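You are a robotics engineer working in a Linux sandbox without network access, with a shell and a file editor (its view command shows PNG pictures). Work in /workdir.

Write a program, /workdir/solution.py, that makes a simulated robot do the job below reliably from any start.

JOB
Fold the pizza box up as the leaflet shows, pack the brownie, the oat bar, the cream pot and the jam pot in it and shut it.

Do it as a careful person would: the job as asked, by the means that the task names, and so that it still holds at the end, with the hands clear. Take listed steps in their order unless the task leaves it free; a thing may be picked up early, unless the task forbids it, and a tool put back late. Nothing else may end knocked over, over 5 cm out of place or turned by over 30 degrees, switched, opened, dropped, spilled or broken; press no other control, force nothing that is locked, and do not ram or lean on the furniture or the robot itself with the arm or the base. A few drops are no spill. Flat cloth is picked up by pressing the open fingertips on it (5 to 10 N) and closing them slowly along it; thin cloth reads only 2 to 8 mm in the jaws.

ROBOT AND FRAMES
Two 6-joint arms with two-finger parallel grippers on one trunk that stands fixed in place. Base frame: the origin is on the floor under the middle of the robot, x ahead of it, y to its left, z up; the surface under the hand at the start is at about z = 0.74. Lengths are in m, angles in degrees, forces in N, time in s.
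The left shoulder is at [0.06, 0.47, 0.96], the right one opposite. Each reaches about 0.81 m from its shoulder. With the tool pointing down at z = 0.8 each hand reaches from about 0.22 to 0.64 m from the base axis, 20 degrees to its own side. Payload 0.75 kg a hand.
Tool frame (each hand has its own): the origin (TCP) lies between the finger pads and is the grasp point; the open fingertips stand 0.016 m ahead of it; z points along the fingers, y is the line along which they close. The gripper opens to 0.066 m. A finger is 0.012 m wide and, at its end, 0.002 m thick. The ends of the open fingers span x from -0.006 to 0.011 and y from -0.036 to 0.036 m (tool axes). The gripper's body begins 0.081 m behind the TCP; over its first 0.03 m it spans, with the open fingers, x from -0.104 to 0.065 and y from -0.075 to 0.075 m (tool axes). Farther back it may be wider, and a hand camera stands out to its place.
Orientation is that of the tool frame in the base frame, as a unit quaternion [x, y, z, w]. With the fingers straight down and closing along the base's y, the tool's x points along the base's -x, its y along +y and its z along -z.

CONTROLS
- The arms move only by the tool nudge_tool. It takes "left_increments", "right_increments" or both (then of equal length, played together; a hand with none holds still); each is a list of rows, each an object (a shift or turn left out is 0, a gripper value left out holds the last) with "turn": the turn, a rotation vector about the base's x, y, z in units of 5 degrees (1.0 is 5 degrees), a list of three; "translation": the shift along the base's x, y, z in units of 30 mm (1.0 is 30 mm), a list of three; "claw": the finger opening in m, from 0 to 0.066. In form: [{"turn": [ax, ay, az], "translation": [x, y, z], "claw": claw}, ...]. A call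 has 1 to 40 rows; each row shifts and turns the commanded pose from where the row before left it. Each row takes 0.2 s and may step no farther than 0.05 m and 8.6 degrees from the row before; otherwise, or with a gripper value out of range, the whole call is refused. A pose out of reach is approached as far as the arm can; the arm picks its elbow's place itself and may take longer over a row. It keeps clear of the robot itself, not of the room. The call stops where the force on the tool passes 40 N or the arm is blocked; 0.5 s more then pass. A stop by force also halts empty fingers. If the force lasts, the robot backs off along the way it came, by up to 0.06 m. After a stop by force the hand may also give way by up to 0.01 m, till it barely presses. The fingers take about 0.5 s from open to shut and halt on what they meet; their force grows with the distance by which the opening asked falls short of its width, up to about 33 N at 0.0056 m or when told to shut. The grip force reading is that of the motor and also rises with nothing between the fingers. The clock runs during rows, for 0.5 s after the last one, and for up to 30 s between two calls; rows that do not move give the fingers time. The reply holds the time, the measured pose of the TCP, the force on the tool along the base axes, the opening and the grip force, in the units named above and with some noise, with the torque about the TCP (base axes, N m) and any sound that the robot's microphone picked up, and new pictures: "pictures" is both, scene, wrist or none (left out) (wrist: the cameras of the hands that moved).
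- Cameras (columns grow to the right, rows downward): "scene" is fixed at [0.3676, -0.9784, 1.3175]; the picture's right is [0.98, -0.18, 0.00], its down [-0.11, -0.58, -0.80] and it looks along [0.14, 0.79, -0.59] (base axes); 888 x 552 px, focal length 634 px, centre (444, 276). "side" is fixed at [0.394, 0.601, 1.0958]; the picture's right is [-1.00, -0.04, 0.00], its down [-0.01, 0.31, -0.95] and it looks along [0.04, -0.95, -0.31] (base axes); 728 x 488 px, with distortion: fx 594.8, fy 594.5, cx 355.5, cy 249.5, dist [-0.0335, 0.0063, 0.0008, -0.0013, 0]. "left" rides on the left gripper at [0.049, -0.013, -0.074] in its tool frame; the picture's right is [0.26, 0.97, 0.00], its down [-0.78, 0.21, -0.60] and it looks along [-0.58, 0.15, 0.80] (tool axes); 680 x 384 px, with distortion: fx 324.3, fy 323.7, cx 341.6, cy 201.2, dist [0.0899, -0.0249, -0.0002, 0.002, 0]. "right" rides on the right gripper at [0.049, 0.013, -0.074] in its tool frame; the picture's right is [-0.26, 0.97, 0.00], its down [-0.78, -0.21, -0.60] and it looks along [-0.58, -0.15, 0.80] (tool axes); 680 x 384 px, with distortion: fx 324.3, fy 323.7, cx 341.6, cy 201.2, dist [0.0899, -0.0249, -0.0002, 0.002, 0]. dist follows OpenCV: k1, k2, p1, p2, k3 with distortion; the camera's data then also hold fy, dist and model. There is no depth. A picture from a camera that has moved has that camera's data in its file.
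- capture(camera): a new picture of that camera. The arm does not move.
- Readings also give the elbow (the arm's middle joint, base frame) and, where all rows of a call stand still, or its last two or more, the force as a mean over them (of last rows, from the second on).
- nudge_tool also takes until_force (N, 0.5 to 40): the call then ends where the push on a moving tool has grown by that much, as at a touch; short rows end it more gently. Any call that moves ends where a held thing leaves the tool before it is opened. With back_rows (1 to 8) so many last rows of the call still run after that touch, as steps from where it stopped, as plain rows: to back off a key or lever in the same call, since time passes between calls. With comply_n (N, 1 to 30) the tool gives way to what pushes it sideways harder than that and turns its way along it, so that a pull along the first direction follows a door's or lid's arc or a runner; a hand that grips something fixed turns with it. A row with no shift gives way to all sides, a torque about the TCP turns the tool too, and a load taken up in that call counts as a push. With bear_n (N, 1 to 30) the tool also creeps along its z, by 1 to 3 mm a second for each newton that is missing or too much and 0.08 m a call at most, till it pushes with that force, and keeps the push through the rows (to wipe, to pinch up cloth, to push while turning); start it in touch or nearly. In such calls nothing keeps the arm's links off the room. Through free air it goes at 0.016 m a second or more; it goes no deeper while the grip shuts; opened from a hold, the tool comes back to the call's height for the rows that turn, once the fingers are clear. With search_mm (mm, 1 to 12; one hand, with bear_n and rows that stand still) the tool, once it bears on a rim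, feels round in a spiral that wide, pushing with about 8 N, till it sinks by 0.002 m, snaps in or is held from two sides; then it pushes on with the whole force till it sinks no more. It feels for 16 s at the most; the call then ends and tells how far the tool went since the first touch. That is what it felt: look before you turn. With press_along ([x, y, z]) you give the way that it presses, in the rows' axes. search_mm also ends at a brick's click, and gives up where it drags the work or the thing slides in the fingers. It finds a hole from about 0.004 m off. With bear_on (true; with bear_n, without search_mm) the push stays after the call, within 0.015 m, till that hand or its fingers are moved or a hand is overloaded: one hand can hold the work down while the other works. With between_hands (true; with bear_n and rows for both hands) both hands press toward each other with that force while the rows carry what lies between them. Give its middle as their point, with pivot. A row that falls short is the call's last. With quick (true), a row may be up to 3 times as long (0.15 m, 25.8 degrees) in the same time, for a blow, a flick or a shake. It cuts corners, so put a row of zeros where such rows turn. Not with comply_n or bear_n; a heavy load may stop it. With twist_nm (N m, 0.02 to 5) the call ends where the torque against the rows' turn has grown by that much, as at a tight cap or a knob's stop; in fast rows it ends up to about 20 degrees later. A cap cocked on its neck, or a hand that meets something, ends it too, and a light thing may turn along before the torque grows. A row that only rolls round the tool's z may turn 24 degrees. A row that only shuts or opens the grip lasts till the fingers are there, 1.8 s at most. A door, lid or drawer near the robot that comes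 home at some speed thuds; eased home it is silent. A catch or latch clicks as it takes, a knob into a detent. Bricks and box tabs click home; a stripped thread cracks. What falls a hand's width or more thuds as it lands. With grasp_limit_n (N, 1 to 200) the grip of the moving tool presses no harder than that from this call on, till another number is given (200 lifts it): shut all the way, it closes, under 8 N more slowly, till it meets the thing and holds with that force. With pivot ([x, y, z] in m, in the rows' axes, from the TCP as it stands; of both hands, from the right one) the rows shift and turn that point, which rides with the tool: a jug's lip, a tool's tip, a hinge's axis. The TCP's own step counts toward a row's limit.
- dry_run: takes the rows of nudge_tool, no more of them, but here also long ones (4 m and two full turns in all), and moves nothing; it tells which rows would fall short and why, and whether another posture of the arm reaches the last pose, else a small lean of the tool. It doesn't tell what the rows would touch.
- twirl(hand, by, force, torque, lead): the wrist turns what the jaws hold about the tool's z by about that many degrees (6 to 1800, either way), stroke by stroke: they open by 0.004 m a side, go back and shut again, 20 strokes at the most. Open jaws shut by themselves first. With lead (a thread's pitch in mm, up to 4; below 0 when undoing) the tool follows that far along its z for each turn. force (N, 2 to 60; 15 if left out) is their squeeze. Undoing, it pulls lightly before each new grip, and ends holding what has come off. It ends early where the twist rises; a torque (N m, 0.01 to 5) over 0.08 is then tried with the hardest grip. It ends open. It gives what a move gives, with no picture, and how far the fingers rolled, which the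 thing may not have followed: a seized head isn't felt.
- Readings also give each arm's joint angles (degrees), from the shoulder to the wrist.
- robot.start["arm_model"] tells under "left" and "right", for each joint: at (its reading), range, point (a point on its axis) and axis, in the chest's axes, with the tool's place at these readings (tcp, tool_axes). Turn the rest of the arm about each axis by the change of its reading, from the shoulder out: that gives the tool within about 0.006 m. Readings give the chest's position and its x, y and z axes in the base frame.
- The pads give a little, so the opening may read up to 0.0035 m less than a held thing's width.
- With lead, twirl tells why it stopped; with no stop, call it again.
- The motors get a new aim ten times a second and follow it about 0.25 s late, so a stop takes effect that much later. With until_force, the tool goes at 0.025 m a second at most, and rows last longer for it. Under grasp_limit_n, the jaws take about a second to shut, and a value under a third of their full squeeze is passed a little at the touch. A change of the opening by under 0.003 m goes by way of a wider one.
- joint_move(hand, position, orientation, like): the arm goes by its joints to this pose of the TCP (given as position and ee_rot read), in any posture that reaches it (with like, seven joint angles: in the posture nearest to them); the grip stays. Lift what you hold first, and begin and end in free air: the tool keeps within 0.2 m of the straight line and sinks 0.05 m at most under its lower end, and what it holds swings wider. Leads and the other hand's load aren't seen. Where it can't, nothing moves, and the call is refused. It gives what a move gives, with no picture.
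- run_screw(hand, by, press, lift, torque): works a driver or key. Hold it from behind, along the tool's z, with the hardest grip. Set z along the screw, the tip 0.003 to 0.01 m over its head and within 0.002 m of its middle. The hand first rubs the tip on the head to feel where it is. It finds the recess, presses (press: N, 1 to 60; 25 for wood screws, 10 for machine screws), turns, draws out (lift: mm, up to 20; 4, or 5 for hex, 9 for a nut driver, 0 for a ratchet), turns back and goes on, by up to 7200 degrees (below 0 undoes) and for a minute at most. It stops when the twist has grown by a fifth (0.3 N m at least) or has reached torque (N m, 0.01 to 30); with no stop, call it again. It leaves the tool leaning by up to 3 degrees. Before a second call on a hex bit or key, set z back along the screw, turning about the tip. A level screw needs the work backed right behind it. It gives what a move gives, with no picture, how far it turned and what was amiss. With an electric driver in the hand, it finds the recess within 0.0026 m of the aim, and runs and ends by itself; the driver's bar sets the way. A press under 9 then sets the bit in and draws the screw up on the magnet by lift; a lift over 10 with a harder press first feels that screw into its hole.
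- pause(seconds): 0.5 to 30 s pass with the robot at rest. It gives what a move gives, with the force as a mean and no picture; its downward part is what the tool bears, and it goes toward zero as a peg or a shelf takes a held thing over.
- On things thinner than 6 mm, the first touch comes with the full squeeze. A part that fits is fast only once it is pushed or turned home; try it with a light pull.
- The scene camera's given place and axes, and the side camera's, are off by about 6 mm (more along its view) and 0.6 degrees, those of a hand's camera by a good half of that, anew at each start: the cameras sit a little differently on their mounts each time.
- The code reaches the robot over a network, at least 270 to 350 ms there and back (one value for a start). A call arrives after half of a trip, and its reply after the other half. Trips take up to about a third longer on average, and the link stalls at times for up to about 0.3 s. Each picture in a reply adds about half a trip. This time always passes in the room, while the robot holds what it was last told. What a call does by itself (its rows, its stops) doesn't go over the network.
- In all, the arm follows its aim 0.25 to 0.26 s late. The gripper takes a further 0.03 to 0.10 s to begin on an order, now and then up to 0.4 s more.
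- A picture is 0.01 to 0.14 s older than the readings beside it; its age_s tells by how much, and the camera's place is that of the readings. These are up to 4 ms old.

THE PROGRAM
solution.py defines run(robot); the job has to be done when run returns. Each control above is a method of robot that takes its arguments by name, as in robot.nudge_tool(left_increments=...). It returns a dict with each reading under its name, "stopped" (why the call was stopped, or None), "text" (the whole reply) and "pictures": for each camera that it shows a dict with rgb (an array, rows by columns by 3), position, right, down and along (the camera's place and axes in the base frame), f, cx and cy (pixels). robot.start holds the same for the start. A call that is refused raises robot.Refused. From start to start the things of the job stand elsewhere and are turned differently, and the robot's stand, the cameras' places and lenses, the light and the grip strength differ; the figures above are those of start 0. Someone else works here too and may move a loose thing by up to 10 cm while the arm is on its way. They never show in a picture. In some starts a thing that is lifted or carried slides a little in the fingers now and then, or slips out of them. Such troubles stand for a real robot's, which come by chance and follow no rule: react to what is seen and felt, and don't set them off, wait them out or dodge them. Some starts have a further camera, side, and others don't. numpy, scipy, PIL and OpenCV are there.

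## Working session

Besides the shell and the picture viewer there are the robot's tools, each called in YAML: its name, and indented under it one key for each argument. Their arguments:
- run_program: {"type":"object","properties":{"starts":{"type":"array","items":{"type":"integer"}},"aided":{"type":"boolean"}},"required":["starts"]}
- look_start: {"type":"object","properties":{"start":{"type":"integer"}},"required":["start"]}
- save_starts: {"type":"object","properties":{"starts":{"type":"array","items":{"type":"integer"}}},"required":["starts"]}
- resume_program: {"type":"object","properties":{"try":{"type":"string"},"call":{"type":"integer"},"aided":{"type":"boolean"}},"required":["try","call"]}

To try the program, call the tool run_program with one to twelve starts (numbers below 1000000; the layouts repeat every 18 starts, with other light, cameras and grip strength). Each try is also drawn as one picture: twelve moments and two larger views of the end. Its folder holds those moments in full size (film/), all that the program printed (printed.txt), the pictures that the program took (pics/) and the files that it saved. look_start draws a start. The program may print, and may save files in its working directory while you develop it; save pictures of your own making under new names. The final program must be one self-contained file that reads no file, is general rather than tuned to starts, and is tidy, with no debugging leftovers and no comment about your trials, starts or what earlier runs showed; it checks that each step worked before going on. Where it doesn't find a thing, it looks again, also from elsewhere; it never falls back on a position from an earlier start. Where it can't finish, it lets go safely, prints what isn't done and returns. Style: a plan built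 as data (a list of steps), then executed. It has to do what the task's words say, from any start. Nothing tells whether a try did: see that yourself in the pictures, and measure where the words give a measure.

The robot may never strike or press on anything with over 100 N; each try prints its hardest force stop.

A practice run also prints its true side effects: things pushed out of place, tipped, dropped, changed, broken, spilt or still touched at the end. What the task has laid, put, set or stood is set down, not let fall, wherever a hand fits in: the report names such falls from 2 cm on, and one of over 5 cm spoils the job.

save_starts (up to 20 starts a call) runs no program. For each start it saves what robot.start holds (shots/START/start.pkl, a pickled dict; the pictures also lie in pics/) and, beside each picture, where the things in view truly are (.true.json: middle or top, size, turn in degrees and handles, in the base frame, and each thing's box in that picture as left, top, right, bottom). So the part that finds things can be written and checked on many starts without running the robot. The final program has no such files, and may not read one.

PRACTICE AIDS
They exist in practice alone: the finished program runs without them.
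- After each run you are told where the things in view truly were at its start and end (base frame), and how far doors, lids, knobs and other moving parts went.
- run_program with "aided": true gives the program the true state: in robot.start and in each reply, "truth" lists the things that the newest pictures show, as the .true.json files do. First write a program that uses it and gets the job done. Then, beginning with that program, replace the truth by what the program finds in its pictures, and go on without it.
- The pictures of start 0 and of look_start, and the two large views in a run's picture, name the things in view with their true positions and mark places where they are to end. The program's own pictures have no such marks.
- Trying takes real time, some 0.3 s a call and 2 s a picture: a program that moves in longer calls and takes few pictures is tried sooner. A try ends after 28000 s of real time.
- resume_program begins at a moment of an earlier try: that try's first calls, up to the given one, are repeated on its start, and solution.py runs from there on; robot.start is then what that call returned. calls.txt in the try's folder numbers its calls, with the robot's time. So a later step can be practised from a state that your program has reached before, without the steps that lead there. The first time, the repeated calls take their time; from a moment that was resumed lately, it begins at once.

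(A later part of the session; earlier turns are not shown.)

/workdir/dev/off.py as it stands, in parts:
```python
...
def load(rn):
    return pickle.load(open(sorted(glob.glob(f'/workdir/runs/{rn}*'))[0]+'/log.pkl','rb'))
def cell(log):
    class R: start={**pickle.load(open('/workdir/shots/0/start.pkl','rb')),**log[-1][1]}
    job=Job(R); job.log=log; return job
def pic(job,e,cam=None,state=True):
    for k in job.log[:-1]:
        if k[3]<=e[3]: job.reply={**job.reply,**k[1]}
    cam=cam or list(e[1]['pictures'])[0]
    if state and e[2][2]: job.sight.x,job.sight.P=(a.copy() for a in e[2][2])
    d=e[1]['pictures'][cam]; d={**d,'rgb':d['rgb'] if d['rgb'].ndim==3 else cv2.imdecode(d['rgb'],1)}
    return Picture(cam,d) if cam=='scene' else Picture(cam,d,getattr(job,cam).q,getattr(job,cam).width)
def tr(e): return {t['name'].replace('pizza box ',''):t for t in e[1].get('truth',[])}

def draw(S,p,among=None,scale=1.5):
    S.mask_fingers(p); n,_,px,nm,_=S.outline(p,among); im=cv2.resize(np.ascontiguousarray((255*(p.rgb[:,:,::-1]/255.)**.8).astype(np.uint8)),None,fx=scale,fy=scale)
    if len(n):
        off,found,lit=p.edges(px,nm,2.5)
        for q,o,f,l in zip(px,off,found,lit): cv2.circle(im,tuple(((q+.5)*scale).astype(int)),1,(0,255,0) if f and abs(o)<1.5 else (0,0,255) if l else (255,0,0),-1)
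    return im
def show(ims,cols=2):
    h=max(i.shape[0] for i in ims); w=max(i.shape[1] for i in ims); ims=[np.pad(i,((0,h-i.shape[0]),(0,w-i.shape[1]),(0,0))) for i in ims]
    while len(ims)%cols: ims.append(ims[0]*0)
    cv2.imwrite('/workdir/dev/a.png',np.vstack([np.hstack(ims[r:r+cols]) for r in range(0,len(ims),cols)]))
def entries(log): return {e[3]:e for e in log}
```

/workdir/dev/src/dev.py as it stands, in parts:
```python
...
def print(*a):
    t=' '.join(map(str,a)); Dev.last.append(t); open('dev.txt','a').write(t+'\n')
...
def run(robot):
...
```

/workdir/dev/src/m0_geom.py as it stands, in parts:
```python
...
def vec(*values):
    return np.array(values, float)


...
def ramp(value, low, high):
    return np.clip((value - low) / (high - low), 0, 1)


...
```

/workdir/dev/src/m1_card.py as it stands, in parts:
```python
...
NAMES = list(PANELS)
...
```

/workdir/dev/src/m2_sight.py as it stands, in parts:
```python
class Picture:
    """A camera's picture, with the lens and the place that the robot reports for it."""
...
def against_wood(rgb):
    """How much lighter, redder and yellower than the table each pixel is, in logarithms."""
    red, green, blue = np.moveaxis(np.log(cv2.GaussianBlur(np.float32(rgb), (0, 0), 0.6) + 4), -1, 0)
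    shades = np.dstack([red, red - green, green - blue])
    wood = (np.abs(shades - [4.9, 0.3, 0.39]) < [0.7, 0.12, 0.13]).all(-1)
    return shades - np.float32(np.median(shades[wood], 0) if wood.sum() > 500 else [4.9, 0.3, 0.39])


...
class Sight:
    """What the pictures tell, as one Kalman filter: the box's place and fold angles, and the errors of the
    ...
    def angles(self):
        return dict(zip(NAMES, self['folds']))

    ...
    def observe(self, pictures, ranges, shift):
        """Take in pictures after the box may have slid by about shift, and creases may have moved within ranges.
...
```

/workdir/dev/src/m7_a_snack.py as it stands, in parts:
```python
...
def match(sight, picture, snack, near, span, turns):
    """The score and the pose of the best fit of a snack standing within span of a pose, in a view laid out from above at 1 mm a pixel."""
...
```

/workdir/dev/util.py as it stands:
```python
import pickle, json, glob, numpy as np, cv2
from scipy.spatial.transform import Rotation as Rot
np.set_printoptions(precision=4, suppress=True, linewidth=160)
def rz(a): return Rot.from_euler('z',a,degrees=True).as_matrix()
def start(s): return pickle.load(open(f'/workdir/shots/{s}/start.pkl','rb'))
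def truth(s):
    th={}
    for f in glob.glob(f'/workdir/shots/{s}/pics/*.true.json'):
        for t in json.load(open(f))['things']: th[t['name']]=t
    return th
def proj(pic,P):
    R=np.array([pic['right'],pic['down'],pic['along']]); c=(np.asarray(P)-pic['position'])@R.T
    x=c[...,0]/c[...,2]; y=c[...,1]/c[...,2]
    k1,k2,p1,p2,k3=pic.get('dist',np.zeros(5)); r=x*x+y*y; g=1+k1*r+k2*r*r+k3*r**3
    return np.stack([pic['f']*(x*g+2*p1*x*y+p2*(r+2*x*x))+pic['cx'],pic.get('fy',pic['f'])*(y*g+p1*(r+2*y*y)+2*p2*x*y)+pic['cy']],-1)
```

```bash
cd /workdir/dev; for s in 20 19 22; do echo == $s; grep "see\|MARK" ../runs/091_start$s/dev.log | cut -c1-200 | sed -n '/lock_/,/let_g/p'; done
```

```text
== 20
  see 469 lock_  WT=62/55 box=[ 396. -280.  170.] e=[-1.8  3.2] t=936
  see 476 lock_  WT=62/55 RS=85/86 box=[ 397. -277.  169.] e=[-1.2  2.4] t=950
  see 479 lock_  WT=62/55 box=[ 398. -276.  169.] e=[-0.3  3.5] t=956
  see 486 lock_  WT=62/55 LS=86/86 LFE=77/84 box=[ 397. -274.  170.] e=[-0.6  3.9] t=970
  see 489 lock_  WT=62/55 LFE=77/84 box=[ 397. -275.  170.] e=[-0.9  2.6] t=978
  see 512 lock_  RS=87/88 LS=89/89 box=[ 396. -285.  169.] e=[-0.5 -3.8] t=1021
MARK 513 lock_ t=1021
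  see 524 set_s  RS=88/88 box=[ 399. -347.  198.] e=[-1.1  1.9] t=1044
MARK 524 set_s t=1044
  see 548 fold RW  RW=35/38 box=[ 400. -349.  197.] e=[0.7 0.4] t=1091
  see 562 fold RW  RW=95/96 box=[ 399. -349.  197.] e=[ 0.3 -0.4] t=1126
MARK 562 fold RW t=1126
  see 585 fold LW  LW=36/37 box=[ 394. -349.  197.] e=[-0.9  0.2] t=1167
  see 599 fold LW  LW=98/99 box=[ 390. -347.  197.] e=[ 0.3 -0.1] t=1202
MARK 599 fold LW t=1202
  see 622 fold LF  LF=34/34 box=[ 388. -341.  197.] e=[1.3 1.4] t=1243
  see 635 fold LF  LF=78/73 box=[ 386. -342.  197.] e=[ 1.4 -0.6] t=1274
MARK 635 fold LF t=1274
  see 638 set_s  LF=77/73 box=[ 385. -339.  197.] e=[0.5 1.6] t=1282
  see 646 set_s  LF=77/73 RS=89/89 box=[ 404. -235.  187.] e=[  3.5 -25.1] t=1298
  see 649 set_s  LF=77/73 box=[ 404. -235.  187.] e=[  3.5 -25.3] t=1302
  see 659 set_s  LF=77/73 RS=88/89 box=[ 398. -206.  187.] e=[  4.1 -23.4] t=1318
MARK 659 set_s t=1318
  see 670 hold_  LF=78/73 box=[ 398. -207.  187.] e=[  3.9 -24. ] t=1344
MARK 675 hold_ t=1357
  see 678 lift_  WT=90/85 IW=89/94 LF=78/73 box=[ 399. -217.  187.] e=[  5.2 -35.1] t=1361
  see 689 lift_  BW=11/-2 lid=-7/21 LF=78/70 box=[ 398. -220.  186.] e=[  4.4 -41.1] t=1389
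  see 692 lift_  BW=11/-2 lid=-7/21 LF=79/70 box=[ 398. -220.  186.] e=[  4.8 -41. ] t=1394
  see 703 lift_  BW=6/-2 lid=-1/26 LF=79/59 box=[ 396. -230.  185.] e=[  4.9 -51.3] t=1422
  see 706 lift_  BW=6/-2 lid=-1/26 LF=79/59 box=[ 395. -232.  184.] e=[  4.3 -53.8] t=1426
  see 716 lift_  BW=2/-2 lid=0/37 LF=79/73 box=[ 395. -232.  184.] e=[  3.3 -55.9] t=1453
== 19
  see 396 lock_  RS=86/86 box=[ 392. -308.  169.] e=[ 1.  -6.4] t=790
  see 406 lock_  LS=86/86 LFE=79/83 box=[ 393. -308.  169.] e=[ 1.9 -6.4] t=809
  see 409 lock_  LFE=79/83 box=[ 393. -308.  169.] e=[ 1.6 -6.4] t=817
  see 433 lock_  RS=88/88 LS=88/88 box=[ 387. -315.  168.] e=[ 0.7 -7. ] t=861
MARK 434 lock_ t=861
  see 445 set_s  RS=87/89 box=[ 397. -350.  198.] e=[ 0.3 -5.6] t=883
MARK 445 set_s t=883
  see 469 fold RW  RW=35/36 box=[ 399. -349.  198.] e=[ 2.2 -4.7] t=931
  see 483 fold RW  RW=92/94 box=[ 400. -349.  198.] e=[ 2.4 -5. ] t=967
MARK 483 fold RW t=967
  see 506 fold LW  LW=40/39 box=[ 398. -349.  198.] e=[ 2.5 -4.8] t=1007
  see 520 fold LW  LW=98/98 box=[ 395. -349.  198.] e=[ 2.2 -5.1] t=1042
MARK 520 fold LW t=1042
  see 544 fold LF  LF=27/28 box=[ 391. -338.  197.] e=[ 2.3 -5. ] t=1084
  see 558 fold LF  LF=63/64 box=[ 387. -331.  197.] e=[ 3.6 -4.4] t=1118
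MARK 558 fold LF t=1118
  see 568 set_s  RS=86/89 box=[ 405. -206.  187.] e=[ 3.7 -5.7] t=1142
MARK 568 set_s t=1142
MARK 584 hold_ t=1182
  see 596 lift_  BW=21/0 box=[ 404. -207.  186.] e=[ 3.7 -6.6] t=1211
MARK 596 lift_ t=1211
  see 604 raise  BW=41/43 box=[ 404. -208.  186.] e=[ 3.7 -7.7] t=1246
MARK 604 raise t=1246
MARK 607 let_g t=1257
== 22
  see 432 lock_  RS=86/87 RFE=80/85 box=[ 399. -291.  168.] e=[-1.4  0.8] t=868
  see 435 lock_  RFE=80/85 box=[ 399. -291.  168.] e=[-1.1  1. ] t=874
  see 442 lock_  RFE=80/84 LS=85/86 LFE=76/83 box=[ 401. -290.  168.] e=[-1.   1.2] t=888
  see 445 lock_  RFE=80/84 LFE=76/83 box=[ 401. -290.  168.] e=[-1.3  1. ] t=896
  see 471 lock_  RS=88/89 LS=89/88 box=[ 399. -299.  168.] e=[-1.7 -0.3] t=944
MARK 472 lock_ t=944
  see 483 set_s  RS=88/89 box=[ 400. -350.  197.] e=[-0.8  0.4] t=967
MARK 483 set_s t=967
  see 507 fold RW  RW=34/37 box=[ 399. -350.  197.] e=[-1.3  1. ] t=1015
  see 520 fold RW  RW=95/97 box=[ 398. -350.  197.] e=[-1.8  0.5] t=1049
MARK 520 fold RW t=1049
  see 543 fold LW  LW=37/37 box=[ 395. -349.  197.] e=[-1.8  1.3] t=1091
  see 557 fold LW  LW=97/98 box=[ 391. -348.  197.] e=[-1.9  0.9] t=1126
MARK 557 fold LW t=1126
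  see 581 fold LF  LF=29/31 box=[ 390. -342.  196.] e=[-0.9  1.6] t=1170
  see 595 fold LF  LF=73/72 box=[ 388. -341.  196.] e=[-1.5  1.2] t=1202
MARK 595 fold LF t=1202
  see 606 set_s  RS=88/89 box=[ 403. -206.  187.] e=[-0.5  1.5] t=1228
MARK 606 set_s t=1228
MARK 622 hold_ t=1268
  see 639 lift_ RETRY BW=22/22 box=[ 400. -204.  187.] e=[-3.5  0.1] t=1309
MARK 639 lift_ t=1309
  see 647 raise  BW=43/43 box=[ 400. -204.  187.] e=[-2.8  0.1] t=1346
MARK 647 raise t=1346
MARK 650 let_g t=1355
```

```bash
cd /workdir/dev; for s in 19 22 24 25 27 30 32 33; do echo == $s;  grep "lift_ r\|hold_ l" ../runs/091_start$s/dev.log | cut -c1-260 | awk '{print}' | grep "w=2\.\|w=3\.\|w=1\.\|w=0.0 g=.*F=.*\(1[0-9]\)\.\]" | sed 's/dr=\[[^]]*\]//; s/LBE.*LS=[0-9]*//; s/RBE.*RS=[0-9]*//'; done
```

```text
== 19
590 lift_ r p=[-82.7 255.   19.1] d=[-2.1 -0.4 -0.4]  F=[-1.  0.  2.] w=2.4 g=10   FW=89 IW=89  LF=63  WT=90 box=[ 401. -200.  741.] -173.0 tilt=0
591 lift_ r p=[-83.  127.4 161.8] d=[-3.   3.  -0.9]  F=[ 8.  5. -0.] w=2.4 g=10   FW=91 IW=89  lid=10 LF=63  WT=90 box=[ 401. -200.  744.] -173.0 tilt=1
592 lift_ r p=[-80.8 221.2  98.9] d=[-0.8 -2.6 -0.3]  F=[-1. -3.  3.] w=2.4 g=10   FW=89 IW=88  lid=3 LF=63  WT=92 box=[ 400. -200.  741.] -173.0 tilt=0
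== 22
630 lift_ r p=[-79.6 256.9  18.7] d=[ 0.7  1.3 -1. ]  F=[-3.  0. -0.] w=2.3 g=10   FW=89 IW=91  LF=72  WT=88 box=[ 403. -206.  742.] -173.0 tilt=0
631 lift_ r p=[-83.8 128.2 162.4] d=[-3.8  3.7 -0.3]  F=[ 9.  6. -1.] w=2.3 g=10   FW=90 IW=89  lid=10 LF=72  WT=90 box=[ 405. -205.  743.] -173.0 tilt=1
632 lift_ r p=[-81.2 221.1 100.1] d=[-1.2 -2.7  0.8]  F=[-2. -2.  3.] w=2.3 g=10   FW=89 IW=88  lid=3 LF=72  WT=91 box=[ 404. -204.  742.] -173.0 tilt=0
== 24
683 lift_ r p=[-79.5 255.2  18.7] d=[ 0.2  0.1 -0.4]  F=[0. 1. 2.] w=2.5 g=10   FW=90 IW=89  LF=76  WT=90 box=[ 398. -208.  741.] -174.0 tilt=0
684 lift_ r p=[-83.7 126.7 160.8] d=[-3.7  2.3 -1.9]  F=[10.  6. -1.] w=2.2 g=11   FW=91 IW=88  lid=10 LF=76  WT=91 box=[ 399. -207.  743.] -173.0 tilt=1
685 lift_ r p=[-81.5 220.9  98.2] d=[-1.5 -2.9 -1.1]  F=[-2. -1.  3.] w=2.5 g=11   FW=89 IW=87  lid=3 LF=76  WT=92 box=[ 399. -207.  742.] -173.0 tilt=0
== 25
596 lift_ r p=[-80.9 255.5  20.4] d=[-0.6  0.1  1.3]  F=[ 0. -0.  0.] w=2.4 g=11   FW=89 IW=88  LF=74  WT=91 box=[ 394. -196.  742.] -172.0 tilt=0
597 lift_ r p=[-84.3 125.3 164.8] d=[-4.3  0.8  2.1]  F=[ 9.  5. -1.] w=2.4 g=12   FW=90 IW=86  lid=9 LF=74  WT=93 box=[ 396. -195.  745.] -172.0 tilt=2
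598 lift_ r p=[-82.4 220.4 101.1] d=[-2.4 -3.4  1.8]  F=[-1. -3.  2.] w=2.4 g=11   FW=89 IW=85  lid=3 LF=74  WT=94 box=[ 395. -195.  742.] -172.0 tilt=0
== 27
594 lift_ r p=[-81.4 253.2  21.1] d=[-1.5 -1.1  0.6]  F=[3. 0. 0.] w=2.2 g=11   FW=89 IW=90  LF=73  WT=89 box=[ 401. -207.  742.] -174.0 tilt=0
595 lift_ r p=[-84.8 128.3 161.9] d=[-4.8  3.9 -0.8]  F=[ 8.  5. -1.] w=2.5 g=11   FW=91 IW=89  lid=10 LF=73  WT=90 box=[ 403. -206.  744.] -173.0 tilt=2
596 lift_ r p=[-81.4 219.8 100.1] d=[-1.4 -4.1  0.9]  F=[-2. -3.  2.] w=2.2 g=11   FW=89 IW=88  lid=2 LF=73  WT=91 box=[ 401. -207.  742.] -174.0 tilt=0
== 30
594 lift_ r p=[-78.2 255.2  18.2] d=[-0.1  0.2  0.9]  F=[-1. -0. -0.] w=2.4 g=10   BW=-1 FW=89 IW=87  LF=73  WT=92 box=[ 407. -200.  742.] -174.0 tilt=0
595 lift_ r p=[-84.9 127.7 167.5] d=[-4.9  3.2  4.8]  F=[ 8.  5. -1.] w=2.4 g=10   BW=-1 FW=90 IW=85  lid=10 LF=73  WT=94 box=[ 409. -200.  746.] -173.0 tilt=3
596 lift_ r p=[-83.  221.5 103. ] d=[-3.  -2.3  3.7]  F=[-1. -3.  2.] w=2.4 g=10   BW=-1 FW=89 IW=84  lid=2 LF=73  WT=95 box=[ 408. -200.  744.] -173.0 tilt=1
== 32
630 lift_ r p=[-83.3 256.3  21.4] d=[-1.2  0.6  1.1]  F=[-0. -1.  1.] w=2.5 g=9   FW=89 IW=88  LF=70  WT=91 box=[ 403. -201.  742.] -173.0 tilt=0
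631 lift_ r p=[-84.9 126.5 165.9] d=[-4.9  2.1  3.2]  F=[10.  5. -2.] w=2.5 g=10   FW=91 IW=87  lid=11 LF=70  WT=92 box=[ 403. -200.  744.] -172.0 tilt=2
632 lift_ r p=[-80.5 222.6 100. ] d=[-0.5 -1.2  0.7]  F=[-4. -1.  2.] w=2.5 g=10   FW=89 IW=86  lid=2 LF=70  WT=93 box=[ 402. -200.  741.] -173.0 tilt=0
== 33
553 lift_ r p=[-82.8 255.2  21.3] d=[-2.1 -0.4  0.9]  F=[-8.  0. -1.] w=2.4 g=10   FW=89 IW=87  LF=68  WT=92 box=[ 401. -205.  743.] -172.0 tilt=1
554 lift_ r p=[-84.2 127.2 162.3] d=[-4.2  2.8 -0.4]  F=[10.  5. -1.] w=2.4 g=11   FW=90 IW=84  lid=11 LF=68  WT=95 box=[ 402. -204.  743.] -172.0 tilt=1
555 lift_ r p=[-82.6 219.3 101.4] d=[-2.6 -4.5  2.1]  F=[-2. -2.  2.] w=2.4 g=11   FW=89 IW=84  lid=2 LF=68  WT=95 box=[ 401. -204.  742.] -172.0 tilt=0
```

```bash
cd /workdir/dev; cat off.py; cat t17.py; sed -n 1,200p v.py; grep -n "^6[3-5][0-9] \|see 6[3-5]" ../runs/091_start20/dev.log | cut -c1-220
```

```text
import sys,pickle,glob,time
exec(''.join(open(f).read() for f in sorted(glob.glob('/workdir/dev/src/m*.py'))+['/workdir/dev/x.py']))
np.set_printoptions(precision=1,suppress=True,linewidth=200)
def load(rn):
    return pickle.load(open(sorted(glob.glob(f'/workdir/runs/{rn}*'))[0]+'/log.pkl','rb'))
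def cell(log):
    class R: start={**pickle.load(open('/workdir/shots/0/start.pkl','rb')),**log[-1][1]}
    job=Job(R); job.log=log; return job
def pic(job,e,cam=None,state=True):
    for k in job.log[:-1]:
        if k[3]<=e[3]: job.reply={**job.reply,**k[1]}
    cam=cam or list(e[1]['pictures'])[0]
    if state and e[2][2]: job.sight.x,job.sight.P=(a.copy() for a in e[2][2])
    d=e[1]['pictures'][cam]; d={**d,'rgb':d['rgb'] if d['rgb'].ndim==3 else cv2.imdecode(d['rgb'],1)}
    return Picture(cam,d) if cam=='scene' else Picture(cam,d,getattr(job,cam).q,getattr(job,cam).width)
def tr(e): return {t['name'].replace('pizza box ',''):t for t in e[1].get('truth',[])}

def draw(S,p,among=None,scale=1.5):
    S.mask_fingers(p); n,_,px,nm,_=S.outline(p,among); im=cv2.resize(np.ascontiguousarray((255*(p.rgb[:,:,::-1]/255.)**.8).astype(np.uint8)),None,fx=scale,fy=scale)
    if len(n):
        off,found,lit=p.edges(px,nm,2.5)
        for q,o,f,l in zip(px,off,found,lit): cv2.circle(im,tuple(((q+.5)*scale).astype(int)),1,(0,255,0) if f and abs(o)<1.5 else (0,0,255) if l else (255,0,0),-1)
    return im
def show(ims,cols=2):
    h=max(i.shape[0] for i in ims); w=max(i.shape[1] for i in ims); ims=[np.pad(i,((0,h-i.shape[0]),(0,w-i.shape[1]),(0,0))) for i in ims]
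    while len(ims)%cols: ims.append(ims[0]*0)
    cv2.imwrite('/workdir/dev/a.png',np.vstack([np.hstack(ims[r:r+cols]) for r in range(0,len(ims),cols)]))
def entries(log): return {e[3]:e for e in log}
from off import *
rn=sys.argv[1]; lo,hi=int(sys.argv[2]),int(sys.argv[3]); name=sys.argv[4]
log=load(rn); job=cell(log); E=entries(log)
last=[e for e in log[:-1] if e[3]<=lo+8 and e[2][2]][-1]
st=pickle.load(open(glob.glob(f'/workdir/runs/{rn}*')[0]+'/states.pkl','rb')); k=max(n for n in st if n<=lo); job.sight.x,job.sight.P=st[k]['x'],st[k]['P']
pic(job,last,state=False); cut=Section(job,name)
for e in log[:-1]:
    job.reply={**job.reply,**e[1]}
    if lo<=e[3]<=hi and e[2][0]!='capture':
        a,b=cut.tips(); t=e[1]['text']
        print(e[3],e[2][0][:5],len(e[2][1].get('right_increments',[])),a,b,(job.right.reading('wrist_force')@cut.frame.R).round(),'w=%.1f'%job.right.width,'g=%.0f'%job.right.reading('finger_force'),(e[1]['stopped'] or '')[28:70],'click'*t.count('click'))
# usage: v.py run cols width  n:cam[:x0,y0,x1,y1] ...
import sys,glob
from util import *
r=sys.argv[1].split('_'); run=sorted(glob.glob(f'/workdir/runs/{int(r[0]):03d}_*'+(f'start{r[1]}' if r[1:] else '')))[0]; cols,w=int(sys.argv[2]),int(sys.argv[3])
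log=pickle.load(open(run+'/log.pkl','rb')); ims=[]
ent={e[3] if len(e)>3 else i+1:e for i,e in enumerate(log)}
for a in sys.argv[4:]:
    t=a.split(':'); cam={'r':'right','l':'left','s':'scene','d':'side'}[t[1]]
    ns=[int(t[0])] if '-' not in t[0] else range(int(t[0].split('-')[0]),int(t[0].split('-')[1])+1)
    for n in ns:
        if n not in ent or cam not in ent[n][1].get('pictures',{}): continue
        im=ent[n][1]['pictures'][cam]['rgb']; im=(im if im.ndim==3 else cv2.imdecode(im,1))[:,:,::-1]
        if len(t)>2: c=list(map(int,t[2].split(','))); im=im[c[1]:c[3],c[0]:c[2]]
        im=(255*(im/255.)**.8).astype(np.uint8)
        im=cv2.resize(im,(w,int(im.shape[0]*w/im.shape[1])),interpolation=cv2.INTER_AREA if w<im.shape[1] else cv2.INTER_CUBIC)
        cv2.putText(im,f'{n} {ent[n][0]}',(4,16),0,.55,(0,0,255),2); ims.append(im)
h=max(i.shape[0] for i in ims); ims=[np.pad(i,((0,h-i.shape[0]),(0,0),(0,0))) for i in ims]
while len(ims)%cols: ims.append(np.zeros_like(ims[0]))
cv2.imwrite('/workdir/dev/a.png',np.vstack([np.hstack(ims[r:r+cols]) for r in range(0,len(ims),cols)]))
104:  see 635 fold LF  LF=78/73 box=[ 386. -342.  197.] e=[ 1.4 -0.6] t=1274
106:  see 638 set_s  LF=77/73 box=[ 385. -339.  197.] e=[0.5 1.6] t=1282
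107:  see 646 set_s  LF=77/73 RS=89/89 box=[ 404. -235.  187.] e=[  3.5 -25.1] t=1298
108:  see 649 set_s  LF=77/73 box=[ 404. -235.  187.] e=[  3.5 -25.3] t=1302
109:  see 659 set_s  LF=77/73 RS=88/89 box=[ 398. -206.  187.] e=[  4.1 -23.4] t=1318
```

```bash
cd /workdir/dev; cat > t33.py <<'E'
from off import *
rn=sys.argv[1]; n=int(sys.argv[2])
log=load(rn); job=cell(log); E=entries(log); S=job.sight
ps=[pic(job,E[n-1]),pic(job,E[n],state=False)]
pic(job,E[n-1])
x0,P0=S.x.copy(),S.P.copy()
print(S['box'], tr(E[n-1])['pizza box']['centre'])
ranges={'right side':S.angles['right side']+vec(-8,8)}
u0=Sight.update
def up(self,p,among=None,least=.5):
    r=u0(self,p,among,least); print(p.camera,r,self.match,self.shown,self['box']); return r
Sight.update=up
ims=[draw(S,p) for p in ps]
print(S.observe(ps,ranges,12))
ims+=[draw(S,p) for p in ps]
show(ims)
E
python3 t33.py 091_start20 646
```

```text
[ 400.  -205.   740.9  187. ] [0.401, -0.21, 0.741]
scene True (np.float64(0.48031496062992124), np.int64(106)) 114.3 [ 404.5 -234.7  740.9  187.3]
right False (np.float64(0.21621621621621623), np.int64(8)) 37.0 [ 404.5 -234.7  740.9  187.3]
scene True (np.float64(0.5560081466395111), np.int64(133)) 147.3 [ 404.5 -235.1  740.9  187.3]
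right False (np.float64(0.39600665557404324), np.int64(28)) 60.099999999999994 [ 404.5 -235.1  740.9  187.3]
True
```

View /workdir/dev/a.png

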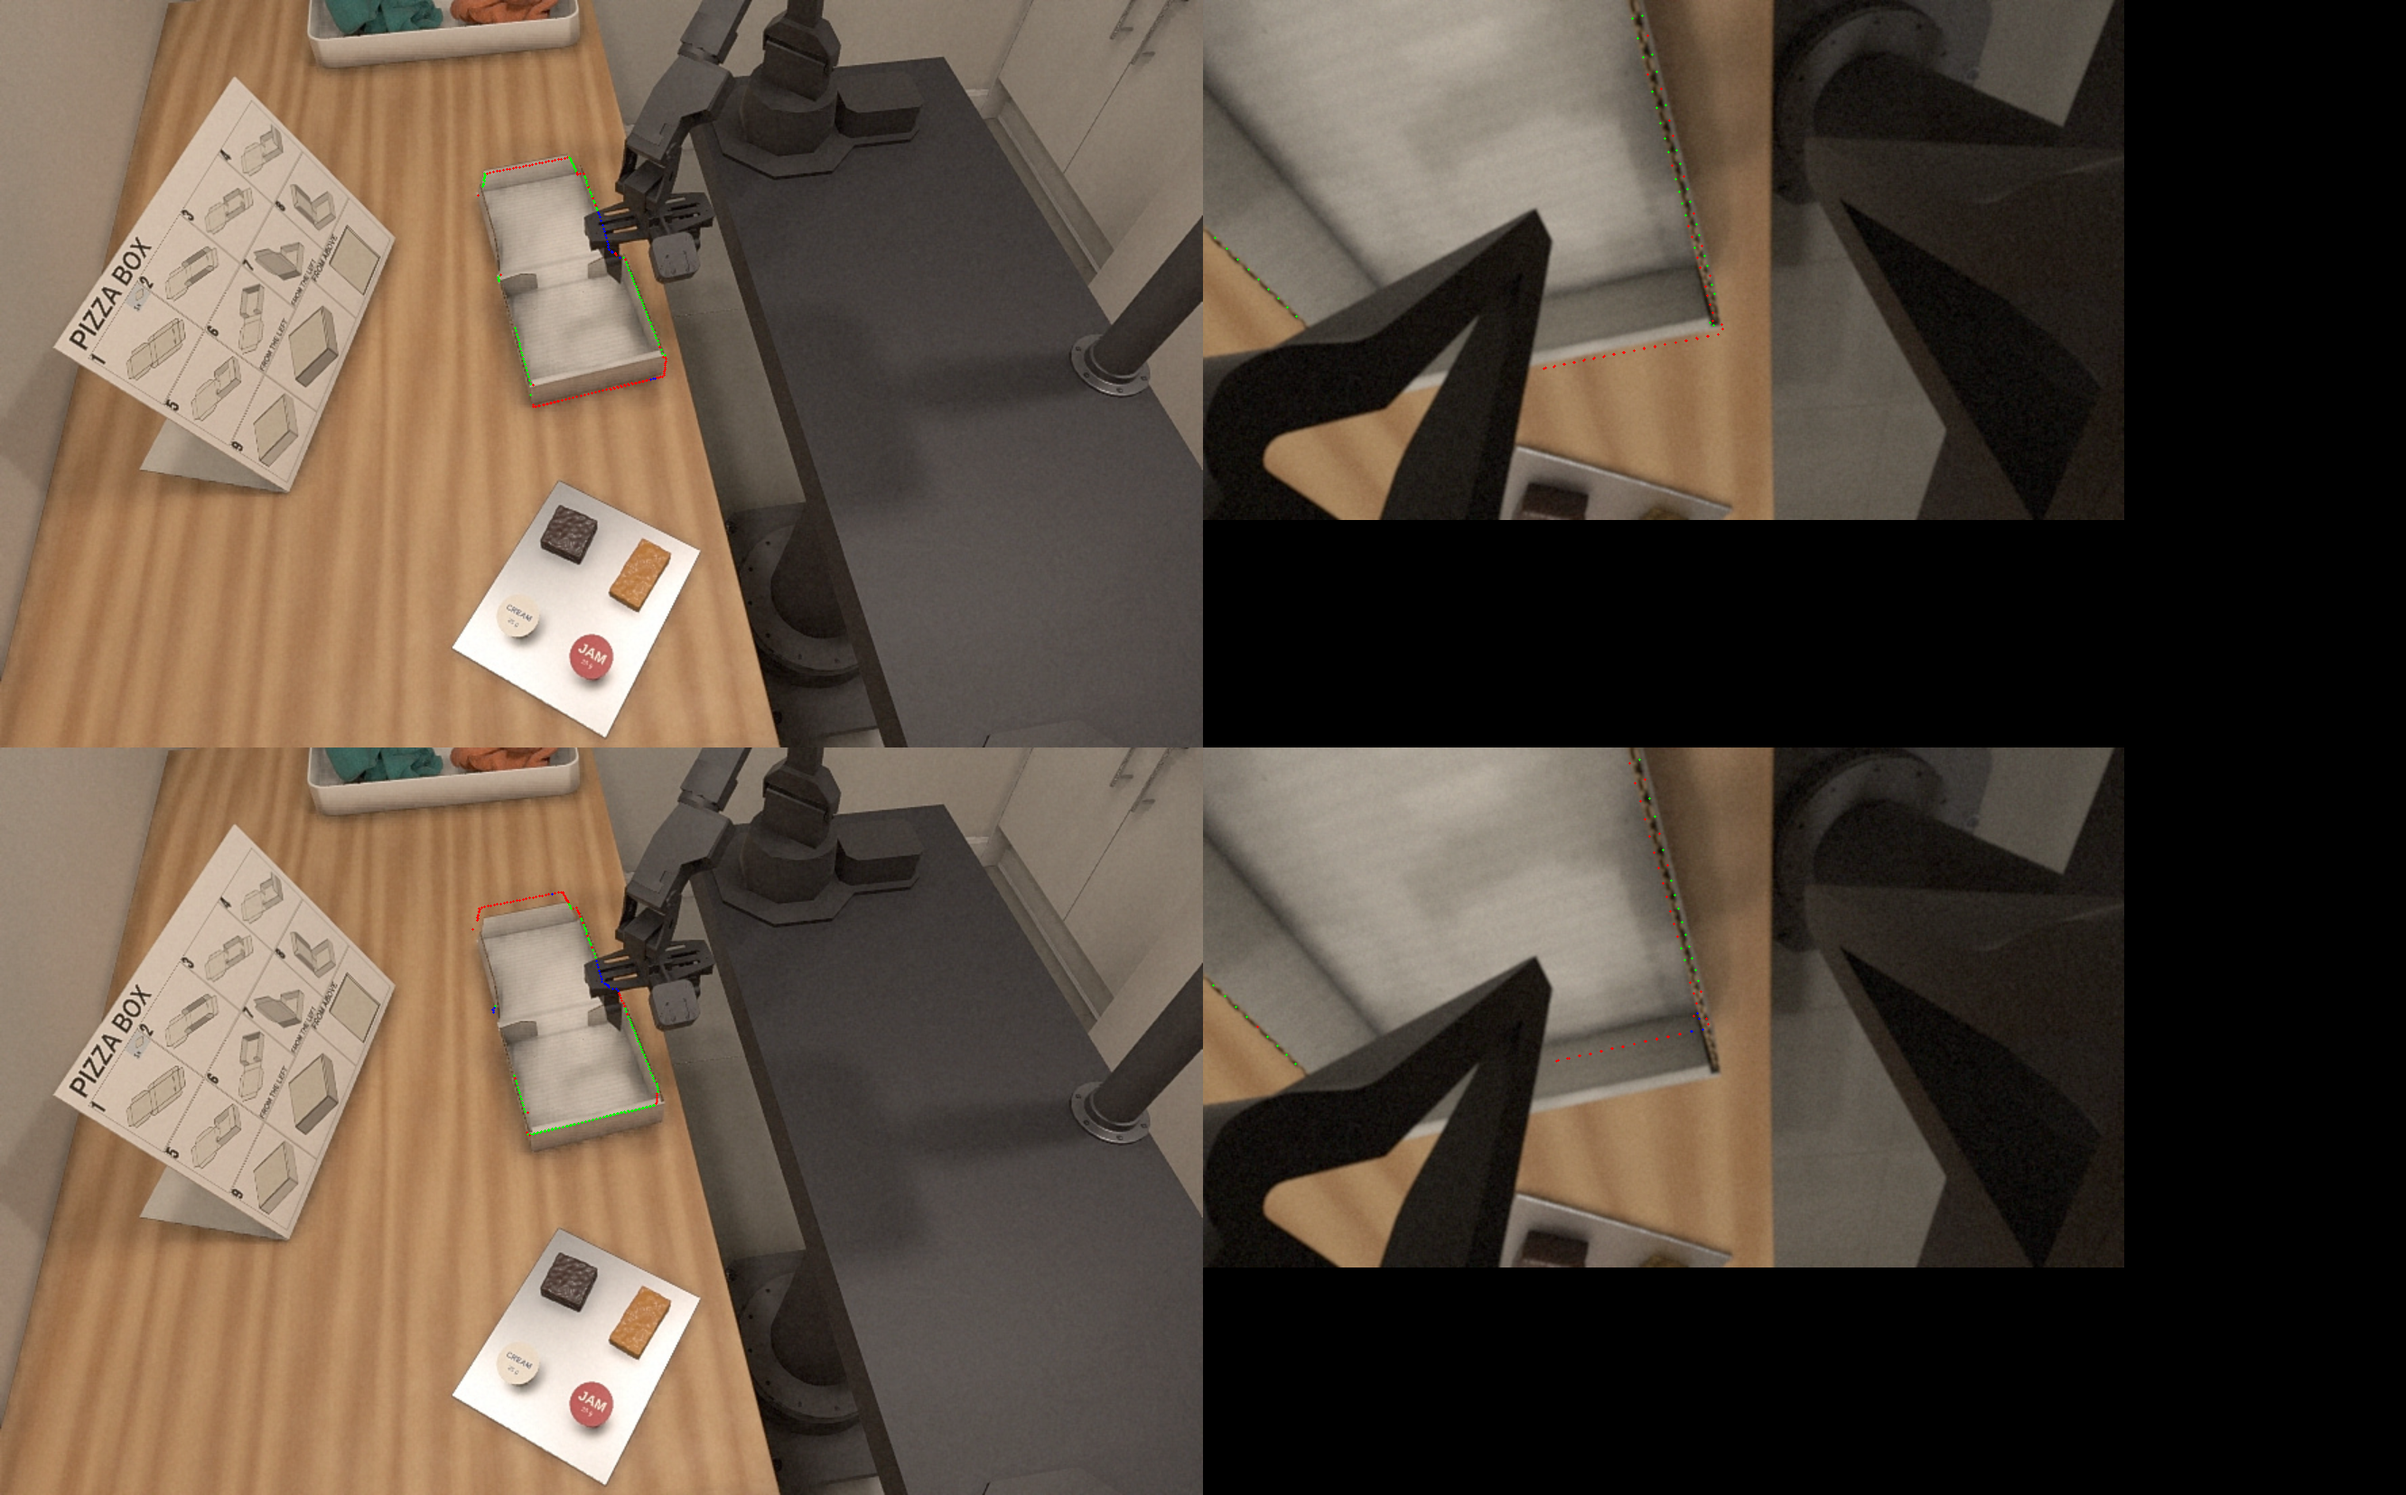

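```bash
cd /workdir/dev; cat bench.py; ls ../runs | tail -60 | tr '\n' ' '; du -sh ../runs; df -h /workdir | tail -1
```

```text
# re-does the looks after bites in logged runs; bench.py run...
from off import *
from multiprocessing import Pool
SH={'right side':'RS','left side':'LS','right front ear':'RFE','left front ear':'LFE','right back ear':'RBE','left back ear':'LBE','front wall':'FW','wall top':'WT','inner wall':'IW','back wall':'BW','right lid wing':'RW','left lid wing':'LW','lid flap':'LF'}
LONG={v:k for k,v in SH.items()}
def cases(rn):
    log=load(rn); E=entries(log); out=[]; known={}
    for n in sorted(E):
        e=E[n]
        if n<3 or not e[2]: continue
        if e[2][0]=='capture' and e[2][1]['camera']=='right' and E[n-1][2][1].get('camera')=='scene':
            before=dict(known); now={k:v['now'] for m in (n-1,n) for k,v in tr(E[m]).items() if 'now' in v}; known.update(now)
            paused=any(E[m][2][0]=='pause' for m in range(n-7,n-1)) and not any(E[m][2][0]=='capture' for m in range(n-4,n-1))
            if paused and e[0].startswith('fold'): out.append((n,LONG[e[0].split()[1]],before,dict(known)))
    return log,E,out
def one(rn):
    log,E,cs=cases(rn); job=cell(log); res=[]
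    for n,name,before,after in cs:
        p2=pic(job,E[n]); p1=pic(job,E[n-1]); S=job.sight
        for k,v in before.items():
            if k in NAMES and abs(S.angles[k]-v)>7 and k not in('wall top','inner wall'): S.doubt(folds={k:(v,2)})
        start=before.get(name,0); t=after.get(name,np.nan)
        ranges={name:(max(-2,start-6),t+14)}
        if 'ear' in name: w=PANELS[name].parent; ranges[w]=(max(72,S.angles[w]-10),min(91,S.angles[w]+9))
        if 'side' in name and t>75: S.doubt(folds={e:(-7,4) for e in NAMES if PANELS[e].parent==name})
        if name=='front wall': ranges.update({s:(70,90) for s in SIDES})
        ok=S.observe([p1,p2],ranges,10 if 'ear' not in name else 6)
        res.append((rn[-7:],n,ok,{SH[k]:(round(S.angles[k]),after.get(k)) for k in ranges},S.match[0]))
    return res
if __name__=='__main__':
    with Pool(2) as P: R=sum(P.map(one,sys.argv[1:]),[])
    errs=[abs(a-b) for r in R for a,b in r[3].values() if b is not None]
    for r in R:
        if not r[2] or any(b is not None and abs(a-b)>4.5 for a,b in r[3].values()): print(r)
    print(len(R),'mean err %.2f'%np.mean(errs),'>4.5:',sum(e>4.5 for e in errs),'match %.2f'%np.mean([r[4] for r in R]),'min %.2f'%np.min([r[4] for r in R]))
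063_start0 064_start0 065_start0 066_start0 067_start0 068_start0 069_start0 070_start0 071_start0 072_start0 073_start0 074_start0 075_start0 076_start0 077_start0 078_start0 079_start0 079_start1 079_start14 079_start2 079_start3 079_start4 079_start6 079_start9 080_start0 080_start10 080_start11 080_start12 080_start13 080_start15 080_start16 080_start17 080_start2 080_start5 080_start7 080_start8 081_start8 082_start8 083_start8 084_start8 085_start8 086_start8 087_start8 088_start8 089_start0 089_start14 089_start15 090_start15 091_start19 091_start20 091_start21 091_start22 091_start24 091_start25 091_start26 091_start27 091_start30 091_start31 091_start32 091_start33 7.2G	../runs
/dev/vda        252G  8.8G   73G  11% /
```

```bash
cd /workdir/dev; cat > bench2.py <<'E'
# bench2.py patchfile every run...  : redo logged looks from a shifted prior
from off import *
from multiprocessing import Pool
exec(open(sys.argv[1]).read()); EVERY=int(sys.argv[2])
SH={'right side':'RS','left side':'LS','right front ear':'RFE','left front ear':'LFE','right back ear':'RBE','left back ear':'LBE','front wall':'FW','wall top':'WT','inner wall':'IW','back wall':'BW','right lid wing':'RW','left lid wing':'LW','lid flap':'LF'}
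LONG={v:k for k,v in SH.items()}
def one(rn):
    log=load(rn); E=entries(log); job=cell(log); S=job.sight; res=[]
    st=pickle.load(open(glob.glob(f'/workdir/runs/{rn}*')[0]+'/states.pkl','rb'))
    ns=[n for n in sorted(st) if n>12 and E[n][2][0]=='capture' and 'pizza box' in st[n]['th'] and 'pack' not in E[n][0][:0]]
    es={n:st[n]['x'][:2]-1000*np.array(st[n]['th']['pizza box']['centre'][:2]) for n in ns}; med=np.median(list(es.values()),0)
    for j,n in enumerate(ns):
        th={k[10:]:v['now'] for k,v in st[n]['th'].items() if 'now' in v}; S.x,S.P=st[n]['x'].copy(),st[n]['P'].copy()
        tagn=E[n][0]
        if j%EVERY and not tagn.startswith('set_s'): continue
        two=E[n-1][2][0]=='capture' and E[n-1][2][1]['camera']!=E[n][2][1]['camera']
        if not two and S.angles['back wall']<15 or any(abs(S.angles[k]-th.get(k,S.angles[k]))>14 for k in NAMES): continue
        if np.linalg.norm(es[n]-med)>6: S.x[:2]-=es[n]-med
        ps=[pic(job,E[m],state=False) for m in ((n-1,n) if two else (n,))]
        if any(p.camera=='left' or p.joints is not None and p.opening<50 for p in ps): continue
        ref=S.x.copy(); rnd=np.random.default_rng(n); S.x[[0,1,3]]+=rnd.normal(size=3)*[9,9,2]
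        ranges={}
        if tagn.startswith('fold'): k=LONG[tagn.split()[1]]; ranges={k:(max(-2,S.angles[k]-40),S.angles[k]+16)}
        if tagn.startswith('set_s'): k='right side'; ranges={k:S.angles[k]+vec(-8,8)} if S.angles[k]>60 else {}
        ok=S.observe(ps,ranges,12); d=(S.x-ref)[[0,1,3]]
        res.append((rn[-7:],n,tagn,ok,d,{SH[k]:(round(S.angles[k]),th.get(k)) for k in ranges},S.match[0]))
    return res
if __name__=='__main__':
    t=time.time()
    with Pool(2) as P: R=sum(P.map(one,sys.argv[3:],1),[])
    G=[r for r in R if r[3]]; errs=[abs(a-b) for r in G for a,b in r[5].values() if b is not None]
    for r in R:
        if not r[3] or np.abs(r[4]).max()>4 or any(b is not None and abs(a-b)>7 for a,b in r[5].values()): print(*r[:6])
    print(len(R),'rejected',len(R)-len(G),'wrong place',sum(np.abs(r[4]).max()>4 for r in G),'median shift %.2f'%np.median([np.linalg.norm(r[4][:2]) for r in G]),'angle err %.2f'%np.mean(errs),'>7:',sum(e>7 for e in errs),'match %.2f'%np.mean([r[6] for r in G]),'t=%.0f'%(time.time()-t))
E
echo > p0.py; export OMP_NUM_THREADS=1 OPENBLAS_NUM_THREADS=1; timeout 570 python3 bench2.py p0.py 3 091_start{19,20,21,22,24,25,26,27,30,31,32,33}
```

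```text
start19 137 fold_ RFE True [-0.   0.3 -0. ] {'RFE': (4, -8.6)}
start20 159 fold_ RFE True [0.1 0.  0. ] {'RFE': (5, -8.8)}
start20 646 set_s True [  3.6 -27.9   0. ] {'RS': (89, 88.6)}
start20 649 set_s True [  4.  -27.8   0. ] {'RS': (89, 88.6)}
start20 659 set_s True [  4.4 -25.7  -0. ] {'RS': (88, 88.6)}
start20 670 hold_ True [  4.3 -26.    0. ] {}
start21 122 fold_ RFE True [ 0.1 -0.1 -0. ] {'RFE': (3, -11.7)}
start21 360 fold FW True [-0.2  0.   0. ] {'FW': (27, 17.0)}
start22 198 fold_ RBE True [ 0.2  0.1 -0. ] {'RBE': (0, -11.3)}
start25 122 fold_ RFE True [-0.  0.  0.] {'RFE': (6, -9.2)}
start25 162 fold_ LFE True [0.1 0.1 0. ] {'LFE': (10, -6.4)}
start25 359 fold FW True [-0.1 -0.   0. ] {'FW': (28, 20.9)}
start25 862 press True [-6.6 -0.6  0.1] {}
start26 183 fold_ RBE True [ 0.2 -0.  -0. ] {'RBE': (0, -10.7)}
start27 185 fold_ RBE True [-0.1 -0.1  0. ] {'RBE': (-3, -12.2)}
start27 229 fold_ LBE True [0.1 0.4 0. ] {'LBE': (-2, -11.4)}
start30 123 fold_ RFE True [ 0.  0. -0.] {'RFE': (4, -11.1)}
start30 447 fold RW True [ 1.1  0.1 -0.1] {'RW': (10, 0.3)}
start30 524 fold LF True [-0.1  0.3  0. ] {'LF': (10, 0.3)}
start31 485 fold RW True [ 0.6  0.1 -0. ] {'RW': (10, 0.5)}
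start31 533 fold RW True [-4.5 19.7  0. ] {'RW': (85, 96.7)}
start32 483 fold RW True [ 1.1 -0.4 -0. ] {'RW': (8, 0.5)}
start32 755 pack oat bar True [-42.8  -1.4  -0.4] {}
start33 184 fold_ RBE True [-0.  -0.2 -0. ] {'RBE': (-3, -10.6)}
start33 228 fold_ LBE True [ 0.1 -0.2  0. ] {'LBE': (4, -10.5)}
333 rejected 0 wrong place 7 median shift 0.11 angle err 1.78 >7: 19 match 0.85 t=206
```

```bash
cd /workdir/dev; cat > p1.py <<'E'
_init=Picture.__init__
def init(self,*a,**k):
    _init(self,*a,**k)
    light,red,yellow=cv2.split(against_wood(self.rgb))
    self.wood=ramp(cv2.GaussianBlur(red+yellow,(0,0),1.0),-0.36,-0.12)*ramp(light,-1.1,-0.7)
    self.blue=self.blue*(1-KW*self.wood)
Picture.__init__=init
KW=0.35
E
cat > t34.py <<'E'
from off import *
exec(open('p1.py').read())
ims=[]
for rn,n in [('091_start20',645),('091_start20',646),('091_start32',755),('091_start25',862),('091_start19',567),('091_start27',185)]:
    log=load(rn); job=cell(log); E=entries(log); p=pic(job,E[n])
    a=np.hstack([p.rgb[:,:,::-1],np.dstack([np.uint8(255*p.wood)]*3)]); ims.append(cv2.resize(a,(1100,340)))
show(ims)
E
python3 t34.py
```

```text
(no output)
```

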